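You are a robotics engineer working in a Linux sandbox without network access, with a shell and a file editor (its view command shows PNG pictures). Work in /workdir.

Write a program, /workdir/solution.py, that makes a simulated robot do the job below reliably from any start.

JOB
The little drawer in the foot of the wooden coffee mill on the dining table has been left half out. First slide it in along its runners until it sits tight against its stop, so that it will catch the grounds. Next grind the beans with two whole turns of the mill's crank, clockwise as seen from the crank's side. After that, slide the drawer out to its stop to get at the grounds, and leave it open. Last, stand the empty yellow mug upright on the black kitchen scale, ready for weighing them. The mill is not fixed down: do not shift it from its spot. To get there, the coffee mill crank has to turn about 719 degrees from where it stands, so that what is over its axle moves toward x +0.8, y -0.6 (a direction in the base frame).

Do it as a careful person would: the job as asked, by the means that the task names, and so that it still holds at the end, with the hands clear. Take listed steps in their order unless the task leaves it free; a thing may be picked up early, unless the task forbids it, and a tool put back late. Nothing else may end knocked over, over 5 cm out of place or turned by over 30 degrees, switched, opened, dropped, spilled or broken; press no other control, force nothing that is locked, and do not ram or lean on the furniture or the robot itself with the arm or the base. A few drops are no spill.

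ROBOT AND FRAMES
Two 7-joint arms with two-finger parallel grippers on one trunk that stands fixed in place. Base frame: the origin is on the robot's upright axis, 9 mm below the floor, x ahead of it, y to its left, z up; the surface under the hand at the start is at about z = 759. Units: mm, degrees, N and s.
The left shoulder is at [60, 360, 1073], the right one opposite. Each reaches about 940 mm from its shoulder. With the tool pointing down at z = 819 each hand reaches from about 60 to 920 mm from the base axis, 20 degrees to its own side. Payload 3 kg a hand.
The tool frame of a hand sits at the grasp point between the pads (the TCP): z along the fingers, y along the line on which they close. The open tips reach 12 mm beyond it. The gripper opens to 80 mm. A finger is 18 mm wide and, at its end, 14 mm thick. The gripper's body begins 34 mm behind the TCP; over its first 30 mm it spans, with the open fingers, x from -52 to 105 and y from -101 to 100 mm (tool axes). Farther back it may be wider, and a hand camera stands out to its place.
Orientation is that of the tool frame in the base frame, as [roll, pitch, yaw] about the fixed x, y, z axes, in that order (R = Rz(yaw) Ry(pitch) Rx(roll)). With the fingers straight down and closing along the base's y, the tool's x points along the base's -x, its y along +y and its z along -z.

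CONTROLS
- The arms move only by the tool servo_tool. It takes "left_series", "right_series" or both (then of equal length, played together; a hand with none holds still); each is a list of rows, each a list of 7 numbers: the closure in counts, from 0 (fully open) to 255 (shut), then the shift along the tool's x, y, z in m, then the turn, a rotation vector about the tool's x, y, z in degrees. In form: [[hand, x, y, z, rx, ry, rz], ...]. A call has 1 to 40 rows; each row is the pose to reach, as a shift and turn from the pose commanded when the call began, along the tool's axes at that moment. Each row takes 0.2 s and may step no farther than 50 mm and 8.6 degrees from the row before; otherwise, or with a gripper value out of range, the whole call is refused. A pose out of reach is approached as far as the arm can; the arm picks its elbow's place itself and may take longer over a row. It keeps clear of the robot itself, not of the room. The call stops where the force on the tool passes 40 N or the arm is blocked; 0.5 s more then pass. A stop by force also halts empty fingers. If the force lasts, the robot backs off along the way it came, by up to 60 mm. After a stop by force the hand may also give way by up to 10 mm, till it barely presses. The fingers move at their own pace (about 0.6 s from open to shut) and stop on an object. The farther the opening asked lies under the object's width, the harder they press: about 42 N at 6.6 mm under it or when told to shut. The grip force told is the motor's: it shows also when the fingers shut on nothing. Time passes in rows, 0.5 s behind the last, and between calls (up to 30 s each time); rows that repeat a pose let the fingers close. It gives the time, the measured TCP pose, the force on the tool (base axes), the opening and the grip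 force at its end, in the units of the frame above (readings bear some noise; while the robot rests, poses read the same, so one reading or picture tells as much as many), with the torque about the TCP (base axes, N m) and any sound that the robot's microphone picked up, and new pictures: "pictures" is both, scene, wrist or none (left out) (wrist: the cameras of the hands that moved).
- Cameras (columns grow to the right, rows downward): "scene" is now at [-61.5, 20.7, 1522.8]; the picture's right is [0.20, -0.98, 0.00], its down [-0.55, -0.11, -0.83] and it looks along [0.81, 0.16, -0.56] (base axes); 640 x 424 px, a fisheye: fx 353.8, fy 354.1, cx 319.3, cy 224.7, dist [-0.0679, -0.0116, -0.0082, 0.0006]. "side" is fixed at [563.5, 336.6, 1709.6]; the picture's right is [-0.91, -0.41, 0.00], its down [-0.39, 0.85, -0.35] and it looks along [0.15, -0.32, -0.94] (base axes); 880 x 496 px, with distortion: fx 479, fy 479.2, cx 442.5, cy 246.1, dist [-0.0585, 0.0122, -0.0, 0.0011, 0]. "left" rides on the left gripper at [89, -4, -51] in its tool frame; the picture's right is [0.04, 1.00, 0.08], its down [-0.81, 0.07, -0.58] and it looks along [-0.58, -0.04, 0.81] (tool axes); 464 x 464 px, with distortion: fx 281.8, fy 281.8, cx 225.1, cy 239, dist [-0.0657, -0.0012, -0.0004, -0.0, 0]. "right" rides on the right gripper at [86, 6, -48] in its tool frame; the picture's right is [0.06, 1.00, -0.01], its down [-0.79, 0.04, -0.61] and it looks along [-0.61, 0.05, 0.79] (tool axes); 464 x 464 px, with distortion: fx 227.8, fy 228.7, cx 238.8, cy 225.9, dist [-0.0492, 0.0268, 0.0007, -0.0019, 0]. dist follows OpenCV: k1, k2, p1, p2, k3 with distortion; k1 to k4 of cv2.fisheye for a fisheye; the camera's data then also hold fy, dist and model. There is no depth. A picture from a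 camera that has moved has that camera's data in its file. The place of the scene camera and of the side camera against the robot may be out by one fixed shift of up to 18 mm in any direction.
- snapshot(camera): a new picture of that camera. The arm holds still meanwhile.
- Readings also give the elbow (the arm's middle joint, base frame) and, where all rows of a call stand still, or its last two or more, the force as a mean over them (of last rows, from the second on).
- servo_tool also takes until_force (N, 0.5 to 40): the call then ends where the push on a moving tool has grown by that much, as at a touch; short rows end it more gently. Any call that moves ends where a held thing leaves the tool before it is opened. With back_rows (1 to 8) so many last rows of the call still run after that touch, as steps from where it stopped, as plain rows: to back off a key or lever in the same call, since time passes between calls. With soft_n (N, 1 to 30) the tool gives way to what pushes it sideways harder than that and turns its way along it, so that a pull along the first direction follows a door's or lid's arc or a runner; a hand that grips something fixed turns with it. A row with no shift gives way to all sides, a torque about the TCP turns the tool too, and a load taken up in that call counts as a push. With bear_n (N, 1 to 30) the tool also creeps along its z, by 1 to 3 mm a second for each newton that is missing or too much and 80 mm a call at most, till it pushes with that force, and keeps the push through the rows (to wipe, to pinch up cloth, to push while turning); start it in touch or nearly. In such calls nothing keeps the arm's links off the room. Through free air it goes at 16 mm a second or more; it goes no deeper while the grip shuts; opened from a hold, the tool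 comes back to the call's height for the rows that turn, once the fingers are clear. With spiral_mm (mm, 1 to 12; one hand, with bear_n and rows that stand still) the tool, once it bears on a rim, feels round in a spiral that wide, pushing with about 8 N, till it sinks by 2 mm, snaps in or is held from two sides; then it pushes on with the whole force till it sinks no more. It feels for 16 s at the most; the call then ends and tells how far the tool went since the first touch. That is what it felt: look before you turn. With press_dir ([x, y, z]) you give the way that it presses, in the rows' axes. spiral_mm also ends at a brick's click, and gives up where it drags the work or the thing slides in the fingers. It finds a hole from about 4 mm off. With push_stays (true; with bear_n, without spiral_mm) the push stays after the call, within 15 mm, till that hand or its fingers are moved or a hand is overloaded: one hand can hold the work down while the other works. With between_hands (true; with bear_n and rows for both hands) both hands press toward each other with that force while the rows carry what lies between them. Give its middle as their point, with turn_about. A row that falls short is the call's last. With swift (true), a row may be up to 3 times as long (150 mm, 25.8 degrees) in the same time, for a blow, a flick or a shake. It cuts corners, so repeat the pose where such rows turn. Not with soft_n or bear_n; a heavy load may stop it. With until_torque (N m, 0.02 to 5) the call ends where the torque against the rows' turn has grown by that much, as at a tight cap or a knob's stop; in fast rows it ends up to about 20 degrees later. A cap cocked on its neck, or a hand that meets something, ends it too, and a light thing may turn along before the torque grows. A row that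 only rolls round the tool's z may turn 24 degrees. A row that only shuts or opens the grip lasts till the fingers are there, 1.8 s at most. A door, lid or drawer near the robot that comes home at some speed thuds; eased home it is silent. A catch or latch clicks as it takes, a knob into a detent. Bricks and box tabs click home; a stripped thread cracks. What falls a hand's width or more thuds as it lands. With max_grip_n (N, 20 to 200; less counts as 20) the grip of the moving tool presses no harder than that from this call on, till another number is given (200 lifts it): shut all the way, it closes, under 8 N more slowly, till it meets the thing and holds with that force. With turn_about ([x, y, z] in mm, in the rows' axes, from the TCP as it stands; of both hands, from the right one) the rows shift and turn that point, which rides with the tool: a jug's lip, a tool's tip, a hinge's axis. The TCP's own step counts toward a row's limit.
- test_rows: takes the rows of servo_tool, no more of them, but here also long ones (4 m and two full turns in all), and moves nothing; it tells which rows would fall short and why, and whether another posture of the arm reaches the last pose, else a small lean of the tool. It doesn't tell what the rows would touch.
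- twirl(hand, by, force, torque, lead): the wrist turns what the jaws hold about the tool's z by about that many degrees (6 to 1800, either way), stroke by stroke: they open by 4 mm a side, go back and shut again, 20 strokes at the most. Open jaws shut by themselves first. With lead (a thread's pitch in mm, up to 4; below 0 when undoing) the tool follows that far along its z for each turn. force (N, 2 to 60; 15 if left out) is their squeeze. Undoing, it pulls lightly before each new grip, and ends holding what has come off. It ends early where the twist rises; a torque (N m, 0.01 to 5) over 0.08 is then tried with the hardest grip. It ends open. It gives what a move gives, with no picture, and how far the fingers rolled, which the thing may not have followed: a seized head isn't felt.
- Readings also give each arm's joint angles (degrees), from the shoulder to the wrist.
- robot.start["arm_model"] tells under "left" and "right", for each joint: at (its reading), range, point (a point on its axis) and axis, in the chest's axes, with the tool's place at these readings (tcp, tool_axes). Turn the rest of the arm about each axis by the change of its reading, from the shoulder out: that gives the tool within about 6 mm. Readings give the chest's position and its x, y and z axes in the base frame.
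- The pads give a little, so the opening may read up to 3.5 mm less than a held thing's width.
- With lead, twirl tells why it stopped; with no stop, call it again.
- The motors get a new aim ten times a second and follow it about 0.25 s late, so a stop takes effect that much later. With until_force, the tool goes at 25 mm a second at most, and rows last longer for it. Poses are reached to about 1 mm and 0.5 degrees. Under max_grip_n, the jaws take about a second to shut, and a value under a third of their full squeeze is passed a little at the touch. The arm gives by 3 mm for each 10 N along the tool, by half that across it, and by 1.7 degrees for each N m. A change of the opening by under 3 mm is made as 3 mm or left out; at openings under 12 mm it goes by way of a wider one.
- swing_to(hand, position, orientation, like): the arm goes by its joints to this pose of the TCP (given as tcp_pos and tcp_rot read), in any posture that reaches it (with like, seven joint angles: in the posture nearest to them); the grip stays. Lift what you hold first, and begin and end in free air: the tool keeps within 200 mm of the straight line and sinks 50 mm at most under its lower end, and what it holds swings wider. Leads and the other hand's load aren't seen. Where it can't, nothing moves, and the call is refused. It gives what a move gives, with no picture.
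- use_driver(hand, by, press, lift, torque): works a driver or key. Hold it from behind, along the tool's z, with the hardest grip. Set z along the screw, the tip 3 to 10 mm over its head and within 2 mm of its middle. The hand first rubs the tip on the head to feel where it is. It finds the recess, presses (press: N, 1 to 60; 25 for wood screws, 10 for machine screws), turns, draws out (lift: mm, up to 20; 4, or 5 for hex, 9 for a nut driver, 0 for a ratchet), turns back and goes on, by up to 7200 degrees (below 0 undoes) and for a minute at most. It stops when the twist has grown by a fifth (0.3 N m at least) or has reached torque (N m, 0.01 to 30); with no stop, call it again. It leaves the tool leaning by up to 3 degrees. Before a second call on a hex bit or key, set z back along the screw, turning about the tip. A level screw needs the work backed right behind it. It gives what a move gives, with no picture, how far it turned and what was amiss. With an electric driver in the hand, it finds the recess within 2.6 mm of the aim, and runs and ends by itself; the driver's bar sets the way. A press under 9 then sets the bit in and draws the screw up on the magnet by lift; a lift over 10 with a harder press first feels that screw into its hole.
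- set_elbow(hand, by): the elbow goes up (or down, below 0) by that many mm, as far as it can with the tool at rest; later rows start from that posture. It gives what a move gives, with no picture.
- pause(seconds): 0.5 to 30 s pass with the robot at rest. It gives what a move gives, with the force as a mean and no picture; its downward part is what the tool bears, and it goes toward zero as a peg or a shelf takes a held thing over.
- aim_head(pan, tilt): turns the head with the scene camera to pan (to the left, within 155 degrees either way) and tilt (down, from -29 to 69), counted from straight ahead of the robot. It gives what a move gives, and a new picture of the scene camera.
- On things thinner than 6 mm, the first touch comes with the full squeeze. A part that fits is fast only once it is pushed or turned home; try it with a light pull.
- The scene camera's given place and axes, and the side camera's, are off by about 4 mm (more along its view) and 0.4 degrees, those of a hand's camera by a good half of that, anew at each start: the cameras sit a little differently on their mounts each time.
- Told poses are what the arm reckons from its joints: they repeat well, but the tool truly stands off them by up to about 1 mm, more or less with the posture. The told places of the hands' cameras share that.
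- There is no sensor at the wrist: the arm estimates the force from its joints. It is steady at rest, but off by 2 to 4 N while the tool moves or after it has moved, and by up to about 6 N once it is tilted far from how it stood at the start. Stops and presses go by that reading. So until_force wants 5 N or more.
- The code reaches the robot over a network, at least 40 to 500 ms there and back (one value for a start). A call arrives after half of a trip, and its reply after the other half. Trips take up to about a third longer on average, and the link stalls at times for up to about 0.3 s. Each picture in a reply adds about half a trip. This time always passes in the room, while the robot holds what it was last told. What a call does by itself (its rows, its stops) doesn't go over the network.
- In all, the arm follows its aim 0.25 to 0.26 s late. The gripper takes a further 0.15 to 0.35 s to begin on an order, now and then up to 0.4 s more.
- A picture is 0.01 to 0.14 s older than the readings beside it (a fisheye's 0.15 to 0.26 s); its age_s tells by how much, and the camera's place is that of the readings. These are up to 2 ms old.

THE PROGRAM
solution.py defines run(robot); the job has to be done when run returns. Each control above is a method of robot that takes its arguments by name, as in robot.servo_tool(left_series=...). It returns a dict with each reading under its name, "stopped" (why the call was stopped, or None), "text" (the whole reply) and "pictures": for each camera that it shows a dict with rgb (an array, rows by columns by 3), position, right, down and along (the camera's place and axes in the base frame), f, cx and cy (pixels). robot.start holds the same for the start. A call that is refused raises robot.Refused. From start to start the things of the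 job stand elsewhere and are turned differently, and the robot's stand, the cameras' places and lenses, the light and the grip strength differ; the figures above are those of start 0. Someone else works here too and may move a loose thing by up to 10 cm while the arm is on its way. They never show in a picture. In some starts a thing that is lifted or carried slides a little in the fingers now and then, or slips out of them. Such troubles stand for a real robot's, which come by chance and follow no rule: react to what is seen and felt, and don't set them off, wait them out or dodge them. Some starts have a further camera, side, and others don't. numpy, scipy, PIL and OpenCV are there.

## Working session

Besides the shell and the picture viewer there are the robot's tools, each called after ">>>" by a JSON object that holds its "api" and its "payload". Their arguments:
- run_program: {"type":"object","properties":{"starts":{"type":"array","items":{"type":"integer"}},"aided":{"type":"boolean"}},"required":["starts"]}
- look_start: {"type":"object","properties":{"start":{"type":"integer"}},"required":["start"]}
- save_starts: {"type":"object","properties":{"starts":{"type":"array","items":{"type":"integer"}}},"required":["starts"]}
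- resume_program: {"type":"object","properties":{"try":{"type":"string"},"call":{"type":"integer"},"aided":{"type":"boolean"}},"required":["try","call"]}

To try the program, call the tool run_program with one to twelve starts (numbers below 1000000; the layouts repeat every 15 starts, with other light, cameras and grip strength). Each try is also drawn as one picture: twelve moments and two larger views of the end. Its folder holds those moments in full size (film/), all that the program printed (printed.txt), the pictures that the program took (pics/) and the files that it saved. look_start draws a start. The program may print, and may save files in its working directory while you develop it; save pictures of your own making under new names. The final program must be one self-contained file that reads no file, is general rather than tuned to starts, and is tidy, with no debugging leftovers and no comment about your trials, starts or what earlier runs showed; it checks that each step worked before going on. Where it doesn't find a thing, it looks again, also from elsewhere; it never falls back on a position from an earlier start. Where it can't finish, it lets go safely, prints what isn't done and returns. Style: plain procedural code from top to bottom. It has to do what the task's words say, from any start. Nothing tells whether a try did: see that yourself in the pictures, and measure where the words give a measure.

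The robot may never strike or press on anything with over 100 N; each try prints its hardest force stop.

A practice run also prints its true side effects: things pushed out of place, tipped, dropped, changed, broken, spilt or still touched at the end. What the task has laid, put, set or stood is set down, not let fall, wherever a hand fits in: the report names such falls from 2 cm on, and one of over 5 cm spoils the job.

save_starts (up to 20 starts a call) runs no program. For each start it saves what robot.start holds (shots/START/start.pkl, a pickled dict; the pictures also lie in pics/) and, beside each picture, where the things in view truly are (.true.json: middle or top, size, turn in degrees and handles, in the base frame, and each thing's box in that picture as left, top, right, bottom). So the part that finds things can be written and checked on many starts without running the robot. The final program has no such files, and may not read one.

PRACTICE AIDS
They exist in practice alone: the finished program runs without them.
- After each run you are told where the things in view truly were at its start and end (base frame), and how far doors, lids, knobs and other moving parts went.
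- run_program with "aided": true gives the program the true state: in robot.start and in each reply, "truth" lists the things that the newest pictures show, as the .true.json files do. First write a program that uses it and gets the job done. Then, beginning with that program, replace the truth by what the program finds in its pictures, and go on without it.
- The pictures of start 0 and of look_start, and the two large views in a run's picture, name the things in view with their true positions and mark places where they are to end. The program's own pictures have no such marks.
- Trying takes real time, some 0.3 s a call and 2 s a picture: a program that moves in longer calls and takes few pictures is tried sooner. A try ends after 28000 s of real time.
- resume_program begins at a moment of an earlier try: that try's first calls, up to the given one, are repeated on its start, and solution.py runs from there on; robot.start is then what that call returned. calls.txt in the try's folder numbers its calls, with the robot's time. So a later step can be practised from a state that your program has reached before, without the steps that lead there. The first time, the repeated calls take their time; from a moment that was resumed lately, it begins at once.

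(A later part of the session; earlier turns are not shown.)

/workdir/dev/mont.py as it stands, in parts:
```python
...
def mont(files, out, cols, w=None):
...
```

```bash
cd /workdir; ls; ls dev; cat dev/lib0.py; cat dev/x6.py; cat dev/x7.py
```

```text
dev
pics
runs
shots
solution.py
start0
crop.py
fitdims.py
lib0.py
m1.png
m2.png
mont.py
summ.py
vis0.py
x1.py
x2.py
x3.py
x4.py
x5.py
x6.py
x7.py
import numpy as np, cv2, pickle, time
from scipy.spatial.transform import Rotation as Rot
UP=np.array([0,0,1.0])
S={}
def unit(v):
    v=np.asarray(v,float); return v/np.linalg.norm(v)
def note(r):
    S.update({k:v for k,v in r.items() if k!='pictures'}); return r
def pose(h):
    return np.array(S[h+'_tcp_pos'],float), Rot.from_euler('xyz',S[h+'_tcp_rot'],degrees=True).as_matrix()
def frame(z,xhint):
    z=unit(z); x=unit(np.asarray(xhint,float)-np.dot(xhint,z)*z); return np.column_stack([x,np.cross(z,x),z])
def tool(az,tilt,roll=0):
    a,t=np.radians([az,tilt]); d=np.array([np.cos(a),np.sin(a),0])
    z=d*np.sin(t)-UP*np.cos(t); x=-d*np.cos(t)-UP*np.sin(t)
    return frame(z,x)@Rot.from_euler('z',roll,degrees=True).as_matrix()
def counts(w): return float(np.clip(255*(1-w/80.),0,255))
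G={'left':0,'right':0}
def rows_for(h,poses,start=None):
    p0,R0=start or pose(h)
    return [[G[h],*(R0.T@(p-p0)/1000),*Rot.from_matrix(R0.T@R).as_rotvec(degrees=True)] for p,R in poses]
def line(a,b,step=35,turn=7.5):
    (p0,R0),(p1,R1)=a,b
    rv=Rot.from_matrix(R0.T@R1).as_rotvec()
    n=int(max(1,np.ceil(np.linalg.norm(p1-p0)/step),np.ceil(np.degrees(np.linalg.norm(rv))/turn)))
    return [(p0+(p1-p0)*k/n,R0@Rot.from_rotvec(rv*k/n).as_matrix()) for k in range(1,n+1)]
def move(robot,h,p,R=None,step=35,**kw):
    a=pose(h); R=a[1] if R is None else R
    P=line(a,(np.array(p,float),R),step)
    while P:
        r=note(robot.servo_tool(**{h+'_series':[[float(x) for x in row] for row in rows_for(h,P[:40])]},**kw)); P=P[40:]
        if r['stopped']: print('stopped',r['stopped']); break
    e=np.linalg.norm(pose(h)[0]-p)
    if e>3: print('move off by',round(e,1),h,np.round(p))
    return r
def grip(robot,h,w,n=1,**kw):
    G[h]=counts(w)
    return note(robot.servo_tool(**{h+'_series':[[G[h],0,0,0,0,0,0]]*n},**kw))
def truth(robot):
    T={}
    t=robot.start['truth']
    if isinstance(t,dict):
        t=[x for v in t.values() for x in (v['things'] if isinstance(v,dict) else v)] if 'things' not in t else t['things']
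    for x in t: T[x['name']]=x
    return T
def cam_in_tool(robot,h):
    c=robot.start['pictures'][h]; p=np.array(robot.start[h+'_tcp_pos']); R=Rot.from_euler('xyz',robot.start[h+'_tcp_rot'],degrees=True).as_matrix()
    return R.T@(c['position']-p), R.T@c['along']
def show(robot,tag,cam='side'):
    r=robot.snapshot(camera=cam)
    T={t['name']:t for t in r['truth']}
    d=T.get('coffee mill drawer',{});c=T.get('coffee mill crank',{})
    print(tag,'crank',c.get('now'),c.get('pivot'),c.get('axis'))
    return r
def run(robot):
    note(robot.start)
    T=truth(robot)
    cr=T['coffee mill crank']; v=unit(cr['axis']); u=np.cross(UP,v)
    C=np.array(cr['pivot'])+50*v; C[2]-=95
    M=lambda q:C+u*q[0]-v*q[1]+UP*q[2]
    av=np.degrees(np.arctan2(v[1],v[0]))
    R=tool(av,32)
    def hd(a): b=np.radians(a); return np.array([-50*np.cos(b),0,95-50*np.sin(b)])
    def push(a,gap=0):
        b=np.radians(a); nx,nz=np.sin(b),-np.cos(b); dn=max(-nz,0)
        return hd(a)+[-(8.5+gap)*nx-14*np.tanh(nx/.3),85,(8.5+gap)*dn+4+11*np.tanh(dn/.3)]
    def cradle(a,dz=20): return hd(a)+[0,86,-dz]
    out=np.array([0,27,0])
    def go(Q,tag):
        P=[];a=pose('right')
        for q in Q: P+=line(P[-1] if P else a,(M(q),R),8)
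        P+=[P[-1]]*2
        while P:
            r=note(robot.servo_tool(right_series=rows_for('right',P[:40],a)));a=P[:40][-1];P=P[40:]
        F=np.array(S['right_ft_force']);e=pose('right')[0]-a[0]
        show(robot,'%s F %.1f %.1f %.1f e %.1f %.1f %.1f %s'%(tag,F@u,-F@v,F[2],e@u,-e@v,e[2],r['stopped']),'right' if 'in' in tag else 'side')
    grip(robot,'right',0)
    move(robot,'right',M(push(1,10))-R[:,2]*80,R)
    go([push(1,10)],'pre')
    for k in (0,360):
        go([push(a) for a in range(5,91,5)],'90')
        go([push(a) for a in range(95,131,5)],'130')
        go([push(130,4),push(130,4)+out,cradle(130,25)+out,cradle(130,25)],'in')
        go([cradle(a) for a in range(130,181,5)],'180')
        go([cradle(a) for a in range(185,221,5)],'220')
        go([cradle(a) for a in range(225,256,5)],'255')
        go([cradle(255,25),cradle(255,25)+out,push(255,6)+out,push(255,6)],'behind')
        go([push(a) for a in range(255,311,5)],'310')
        go([push(a) for a in range(315,361,5)],'360')
    move(robot,'right',M(push(1,10))-R[:,2]*80,R)
SH={'left':np.array([60,360,1073.]),'right':np.array([60,-360,1073.])}
def run(robot):
    note(robot.start)
    T=truth(robot); out=[]
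    park={'left':(np.array([450,480,1100.]),tool(0,0)),'right':(np.array([450,-480,1100.]),tool(0,0))}
    for h in park: move(robot,h,*park[h],step=45)
    r=note(robot.aim_head(pan=0,tilt=40))
    T.update({t['name']:t for t in r['truth']})
    out.append(('scene',r['pictures']['scene'],None,r['truth']))
    cr=T['coffee mill crank']; v=unit(cr['axis']); u=np.cross(UP,v)
    C=np.array(cr['pivot'])+50*v; C[2]-=95
    av=np.degrees(np.arctan2(v[1],v[0]))
    def look(h,tag,target,az,tilt,dist):
        cp,ca=cam_in_tool(robot,h); R=tool(az,tilt)
        p=target-dist*(R@unit(ca+np.array([0.16,0,0.11])))-R@cp
        move(robot,h,p,R,step=45); shot(h,tag)
    def shot(h,tag):
        r=robot.snapshot(camera=h); out.append((tag,r['pictures'][h],pose(h),[t for t in r['truth'] if not t['name'].startswith('chess')]))
    def bearing(h,p): d=p-SH[h]; return np.degrees(np.arctan2(d[1],d[0]))
    for k,(a,t,d) in enumerate(((-10,10,330),(-35,15,260),(15,30,260))): look('right','mill right',C+85*UP,av+a,t,d)
    m=T['mug']; y=np.radians(m['yaw']); mc=np.array(m['centre'])-19.5*np.array([np.cos(y),np.sin(y),0]); mc[2]=C[2]
    move(robot,'right',pose('right')[0]+[0,0,40])
    look('right','mug far',mc+60*UP,bearing('right',mc),5,300)
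    R=tool(bearing('right',mc),15); move(robot,'right',mc+200*UP-37*R[:,1]-R[:,2]*20,R); shot('right','mug near')
    move(robot,'right',*park['right'],step=45)
    sc=np.array(T['kitchen scale']['centre']); look('left','scale',sc,bearing('left',sc),0,380)
    for k,(a,t,d) in enumerate(((10,10,330),(35,15,260),(-15,30,260))): look('left','mill left',C+85*UP,av-90+a,t,d)
    pickle.dump(out,open('views.pkl','wb'))
```

```bash
cd /workdir; cat dev/vis0.py; cat dev/fitdims.py; cat dev/mont.py; cat dev/summ.py; ls runs; ls runs/009_start15 runs/009_start15/pics
```

```text
import numpy as np, cv2
from scipy.ndimage import map_coordinates
UP=np.array([0,0,1.0])
def project(cam,P):
    q=(P-cam['position'])@np.array([cam['right'],cam['down'],cam['along']]).T
    z=np.maximum(q[...,2],1e-3); x,y=q[...,0]/z,q[...,1]/z; k=cam['dist']; r2=x*x+y*y
    if cam['model']=='fisheye':
        r=np.sqrt(r2)+1e-9; t=np.arctan(r); t2=t*t
        s=t*(1+t2*(k[0]+t2*(k[1]+t2*(k[2]+t2*k[3]))))/r; x,y=x*s,y*s
    else:
        r2=np.minimum(r2,3); s=1+r2*(k[0]+r2*(k[1]+r2*k[4]))
        x,y=x*s+2*k[2]*x*y+k[3]*(r2+2*x*x),y*s+k[2]*(r2+2*y*y)+2*k[3]*x*y
    return np.stack([cam['f']*x+cam['cx'],cam['fy']*y+cam['cy']],-1)
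def seg(a,b,n): 
    t=((np.arange(n)+.5)/n)[:,None]; a=np.array(a,float); b=np.array(b,float)
    return np.hstack([a+(b-a)*t,np.tile((b-a)/np.linalg.norm(b-a),(n,1))])
def box(lo,hi,n):
    out=[]
    for ax in range(3):
        o=[i for i in range(3) if i!=ax]
        for s in (lo,hi):
            for t in (lo,hi):
                a=np.zeros(3);a[o[0]]=s[o[0]];a[o[1]]=t[o[1]];b=a.copy();a[ax]=lo[ax];b[ax]=hi[ax]
                out.append(seg(a,b,n[ax]))
    return np.vstack(out)
def ring(c,ax,r,n):
    e1=np.eye(3)[(ax+1)%3];e2=np.eye(3)[(ax+2)%3];a=(np.arange(n)*2*np.pi/n)[:,None]
    return np.hstack([np.array(c)+r*(e1*np.cos(a)+e2*np.sin(a)),-e1*np.sin(a)+e2*np.cos(a)])
def flanks(a,b,ra,rb,eye,n):
    a=np.array(a,float);b=np.array(b,float);L=np.linalg.norm(b-a);w=(b-a)/L;e=eye-a;h=e@w;e=e-h*w;d=np.linalg.norm(e);e/=d
    c=np.clip((ra+(rb-ra)*h/L)/d,-1,1);s=np.sqrt(1-c*c);f=np.cross(w,e)
    return np.vstack([seg(a+ra*(c*e+k*s*f),b+rb*(c*e+k*s*f),n) for k in(1,-1)])
def hit_box(P,eye,lo,hi):
    d=eye-P; d=np.where(abs(d)<1e-9,1e-9,d); t0=(np.array(lo)+.4-P)/d;t1=(np.array(hi)-.4-P)/d
    return np.maximum(np.minimum(t0,t1).max(1),0)<np.maximum(t0,t1).min(1)
def hit_cone(P,eye,a,b,ra,rb):
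    a=np.array(a,float);b=np.array(b,float);L=np.linalg.norm(b-a);w=(b-a)/L
    d=eye-P;d/=np.linalg.norm(d,axis=1)[:,None];Q=P[:,None]+d[:,None]*np.arange(1,170,2.)[None,:,None]-a
    h=Q@w;r=np.linalg.norm(Q-h[...,None]*w,axis=-1)
    return ((h>.5)&(h<L-.5)&(r<ra+(rb-ra)*h/L-.7)).any(1)
import sys,pickle; sys.path.insert(0,'dev')
from vis0 import *
from mont import mont
from scipy.spatial.transform import Rotation as Rot
sh=pickle.load(open('runs/002_start0/shots.pkl','rb'))
P0=dict(x=809.7,y=35.7,z=759,yaw=140.7,pw=58,ph=10,bx=50,by=50,bh=120,fr0=16,fr1=48,fh=160,d=30,dw=40,dz0=12,dz1=52,kr=6,kl=24,kz=34,hr=8.5,h0=63,h1=92,cr=50,cz=95,ca=1.4,hub=8,hy=62,
  **{f'{h}{i}':0. for h in 'lr' for i in range(6)})
def model(p,eye):
    B=[([-p['pw'],-p['pw'],0],[p['pw'],p['pw'],p['ph']],(12,12,1)),([-p['bx'],-p['by'],p['ph']],[p['bx'],p['by'],p['bh']],(12,12,12)),([0,-p['dw'],p['dz0']],[50+p['d'],p['dw'],p['dz1']],(10,10,5))]
    a=np.radians(p['ca']);hx,hz=-p['cr']*np.cos(a),p['cz']-p['cr']*np.sin(a)
    C=[([0,0,p['bh']],[0,0,p['fh']],p['fr0'],p['fr1'],2),([50+p['d'],0,p['kz']],[50+p['d']+p['kl'],0,p['kz']],p['kr'],p['kr'],0),([hx,p['h0'],hz],[hx,p['h1'],hz],p['hr'],p['hr'],1),([0,50,p['cz']],[0,p['hy'],p['cz']],p['hub'],p['hub'],1)]
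    E=[box(*b) for b in B]
    for a,b,ra,rb,ax in C:
        E+=[flanks(a,b,ra,rb,eye,6),ring(b,ax,rb,40 if rb>20 else 14),ring(a,ax,ra,14)]
    return np.vstack(E),B,C
def camof(p,s):
    h,c,(tp,R)=s;c=dict(c);k=h[0]
    c['position']=c['position']+R@[p[k+str(i)] for i in range(3)]
    dR=Rot.from_rotvec(R@[p[k+str(i)] for i in range(3,6)],degrees=True).as_matrix()
    for n in('right','down','along'):c[n]=dR@c[n]
    return c
def pts(p,s,vis=False):
    c=camof(p,s);R=Rot.from_euler('z',p['yaw'],degrees=True).as_matrix();o=np.array([p['x'],p['y'],p['z']])
    eye=R.T@(c['position']-o);E,B,C=model(p,eye)
    uv=project(c,E[:,:3]@R.T+o)
    if not vis:return uv
    t=project(c,(E[:,:3]+E[:,3:])@R.T+o)-uv;t/=np.linalg.norm(t,axis=1)[:,None]
    v=np.ones(len(E),bool)
    for lo,hi,n in B:v&=~hit_box(E[:,:3],eye,lo,hi)
    for a,b,ra,rb,ax in C:v&=~hit_cone(E[:,:3],eye,a,b,ra,rb)
    v&=(uv>8).all(1)&(uv<455).all(1)
    return uv,np.stack([-t[:,1],t[:,0]],1),v
ims=[cv2.GaussianBlur(np.sqrt(s[1]['rgb'].astype(np.float32)+4),(0,0),.8) for s in sh]
def draw(p,idx,out):
    o=[]
    for i in idx:
        s=sh[i];uv,n,v=pts(p,s,True);im=(255*(s[1]['rgb'][...,::-1]/255.)**.55).astype(np.uint8)
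        c=uv[v].mean(0).astype(int);x0,y0=max(0,c[0]-120),max(0,c[1]-130);im=cv2.resize(im[y0:y0+260,x0:x0+240],None,fx=3,fy=3,interpolation=cv2.INTER_CUBIC)
        for q in uv[v]:cv2.circle(im,tuple(np.round(((q-[x0,y0]+.5)*3-.5)).astype(int)),1,(0,255,0),-1)
        o.append(im)
    mont(o,out,len(o)//2)
def fit(p,names,reach):
    p=dict(p)
    for rr in reach:
        J=[];r=[];W=[]
        for s,im in zip(sh,ims):
            uv,n,v=pts(p,s,True);uv,n=uv[v],n[v]
            t=np.arange(-rr-1,rr+1.01,.25);Q=uv[:,None]+n[:,None]*t[None,:,None]
            pr=cv2.remap(im,Q[...,0].astype(np.float32),Q[...,1].astype(np.float32),cv2.INTER_CUBIC)
            g=np.linalg.norm(pr[:,8:]-pr[:,:-8],axis=2)/2;t=t[4:-4];k=(g*np.exp(-.5*(t/rr)**2)).argmax(1);gm=g[np.arange(len(g)),k]
            ok=(k>0)&(k<len(t)-1);w=np.minimum(gm/.6,1)*ok*(gm>.15);res=t[k]
            w=w/(1+(res/(.35*rr))**2)
            J.append(np.stack([((pts({**p,k:p[k]+.05},s)[v]-uv)*n).sum(1)/.05 for k in names],1));r.append(res);W.append(w)
        J=np.vstack(J);r=np.hstack(r);W=np.hstack(W)
        lam=np.array([ (1/.1 if k[0] in 'lr' and k[1:].isdigit() and int(k[1])<3 else 1/.003 if k[0] in 'lr' and k[1:].isdigit() else 1000 if k=='z' else .01) for k in names])*.05
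        d=np.linalg.solve(J.T@(J*W[:,None])+np.diag(lam),J.T@(W*r)+lam*np.array([P0[k]-p[k] for k in names]))
        for k,x in zip(names,d):p[k]+=x
    print('rms',np.sqrt((W*r*r).sum()/W.sum()));return p
p=fit(P0,list(P0),[8,8,6,6,5,4,4,3,3,2,2,2])
print({k:round(float(v),2) for k,v in p.items()})
draw(p,[1,2,3,7,9,10],'dev/m1.png')
import sys, cv2, numpy as np
def mont(files, out, cols, w=None):
    ims=[]
    for f in files:
        im=cv2.imread(f) if isinstance(f,str) else f
        if w: im=cv2.resize(im,(w,int(im.shape[0]*w/im.shape[1])),interpolation=cv2.INTER_AREA if w<im.shape[1] else cv2.INTER_CUBIC)
        ims.append(im)
    H=max(i.shape[0] for i in ims); W=max(i.shape[1] for i in ims)
    rows=(len(ims)+cols-1)//cols
    M=np.zeros((rows*H,cols*W,3),np.uint8)
    for k,im in enumerate(ims):
        M[k//cols*H:k//cols*H+im.shape[0],k%cols*W:k%cols*W+im.shape[1]]=im
    cv2.imwrite(out,M)
if __name__=='__main__':
    mont(sys.argv[4:],sys.argv[1],int(sys.argv[2]),int(sys.argv[3]) or None)
import pickle, json, glob, sys, numpy as np
for i in map(int, sys.argv[1:]):
    s=pickle.load(open(f'shots/{i}/start.pkl','rb'))
    th={}
    for f in glob.glob(f'shots/{i}/pics/*.true.json'):
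        for t in json.load(open(f))['things']:
            th.setdefault(t['name'],t)
    print('==',i,list(s['pictures']), 'L',s['left_tcp_pos'],'R',s['right_tcp_pos'],s['head pan, tilt'], s['chest position'])
    for n in ['coffee mill drawer','coffee mill crank','mug','kitchen scale','kitchen scale pan']:
        t=th.get(n)
        if t: print('   ',{k:v for k,v in t.items() if k not in('box','moves','tilt')})
    print('    others',[ (n) for n in th if not n.startswith(('coffee','kitchen sc','mug'))])
002_start0
003_start0
004_start3
005_start12
006_start12
007_start12
008_start12
009_start15
009_start16
009_start17
009_start18
009_start19
009_start20
009_start21
009_start22
runs/009_start15:
calls.txt
film
film.png
pics
printed.txt
solution.py
views.pkl

runs/009_start15/pics:
000_left.json
000_left.png
000_right.json
000_right.png
000_scene.json
000_scene.png
000_side.json
000_side.png
003_scene.json
003_scene.png
005_right.json
005_right.png
008_right.json
008_right.png
010_right.json
010_right.png
014_right.json
014_right.png
016_right.json
016_right.png
020_left.json
020_left.png
023_left.json
023_left.png
025_left.json
025_left.png
028_left.json
028_left.png
```

```bash
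cd /workdir; cat > dev/t1.py <<'E'
import sys,pickle; sys.path.insert(0,'dev')
from mont import *
o=[]
for s in range(15,23):
    v=pickle.load(open(f'runs/009_start{s}/views.pkl','rb'))
    o.append(v[0][1]['rgb'][...,::-1])
    print(s,v[0][1]['f'],v[0][1]['position'],v[0][1]['rgb'].shape)
mont(o[:6],'dev/m1.png',2)
v=pickle.load(open(f'runs/009_start16/views.pkl','rb'))
mont([x[1]['rgb'][...,::-1] for x in v[1:]],'dev/m2.png',3)
for t in v[0][3]:
    if not t['name'].startswith('chess'): print(t)
E
python3 dev/t1.py
```

```text
15 340.6 [-6.4300e+01 -2.0000e-01  1.5118e+03] (424, 640, 3)
16 334.4 [-6.4200e+01 -1.0000e-01  1.5121e+03] (424, 640, 3)
17 350.5 [ -64.2   -0.  1512. ] (424, 640, 3)
18 371.6 [-6.4300e+01  1.0000e-01  1.5119e+03] (424, 640, 3)
19 364.4 [-6.4300e+01 -1.0000e-01  1.5119e+03] (424, 640, 3)
20 346.9 [-6.4200e+01 -2.0000e-01  1.5119e+03] (424, 640, 3)
21 344.3 [ -64.4    0.  1511.7] (424, 640, 3)
22 346.9 [-6.4300e+01 -2.0000e-01  1.5119e+03] (424, 640, 3)
{'name': 'coffee mill drawer', 'centre': [805.0, 79.0, 768.0], 'handles': [[762.0, 115.0, 775.0]], 'moves': 'slides', 'axis': [-0.76, 0.65, 0.0], 'now': 30.0, 'shut_open': [0.0, 65.0]}
{'name': 'coffee mill crank', 'centre': [815.0, -22.0, 835.0], 'handles': [[820.0, -39.0, 834.0]], 'moves': 'turns', 'axis': [0.65, 0.76, 0.0], 'pivot': [801.0, 15.0, 836.0], 'now': 1.4, 'shut_open': [0.0, 360.0]}
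{'name': 'mug', 'centre': [647.0, -15.0, 787.0], 'size': [117.0, 78.0, 92.0], 'yaw': -23.0, 'tilt': 0, 'foot_top_z': [741.0, 833.0], 'handles': [[694.0, -35.0, 793.0]]}
{'name': 'kitchen scale pan', 'top': [772.0, 366.0, 759.0], 'size': [146.0, 140.0], 'yaw': -67.0}
```

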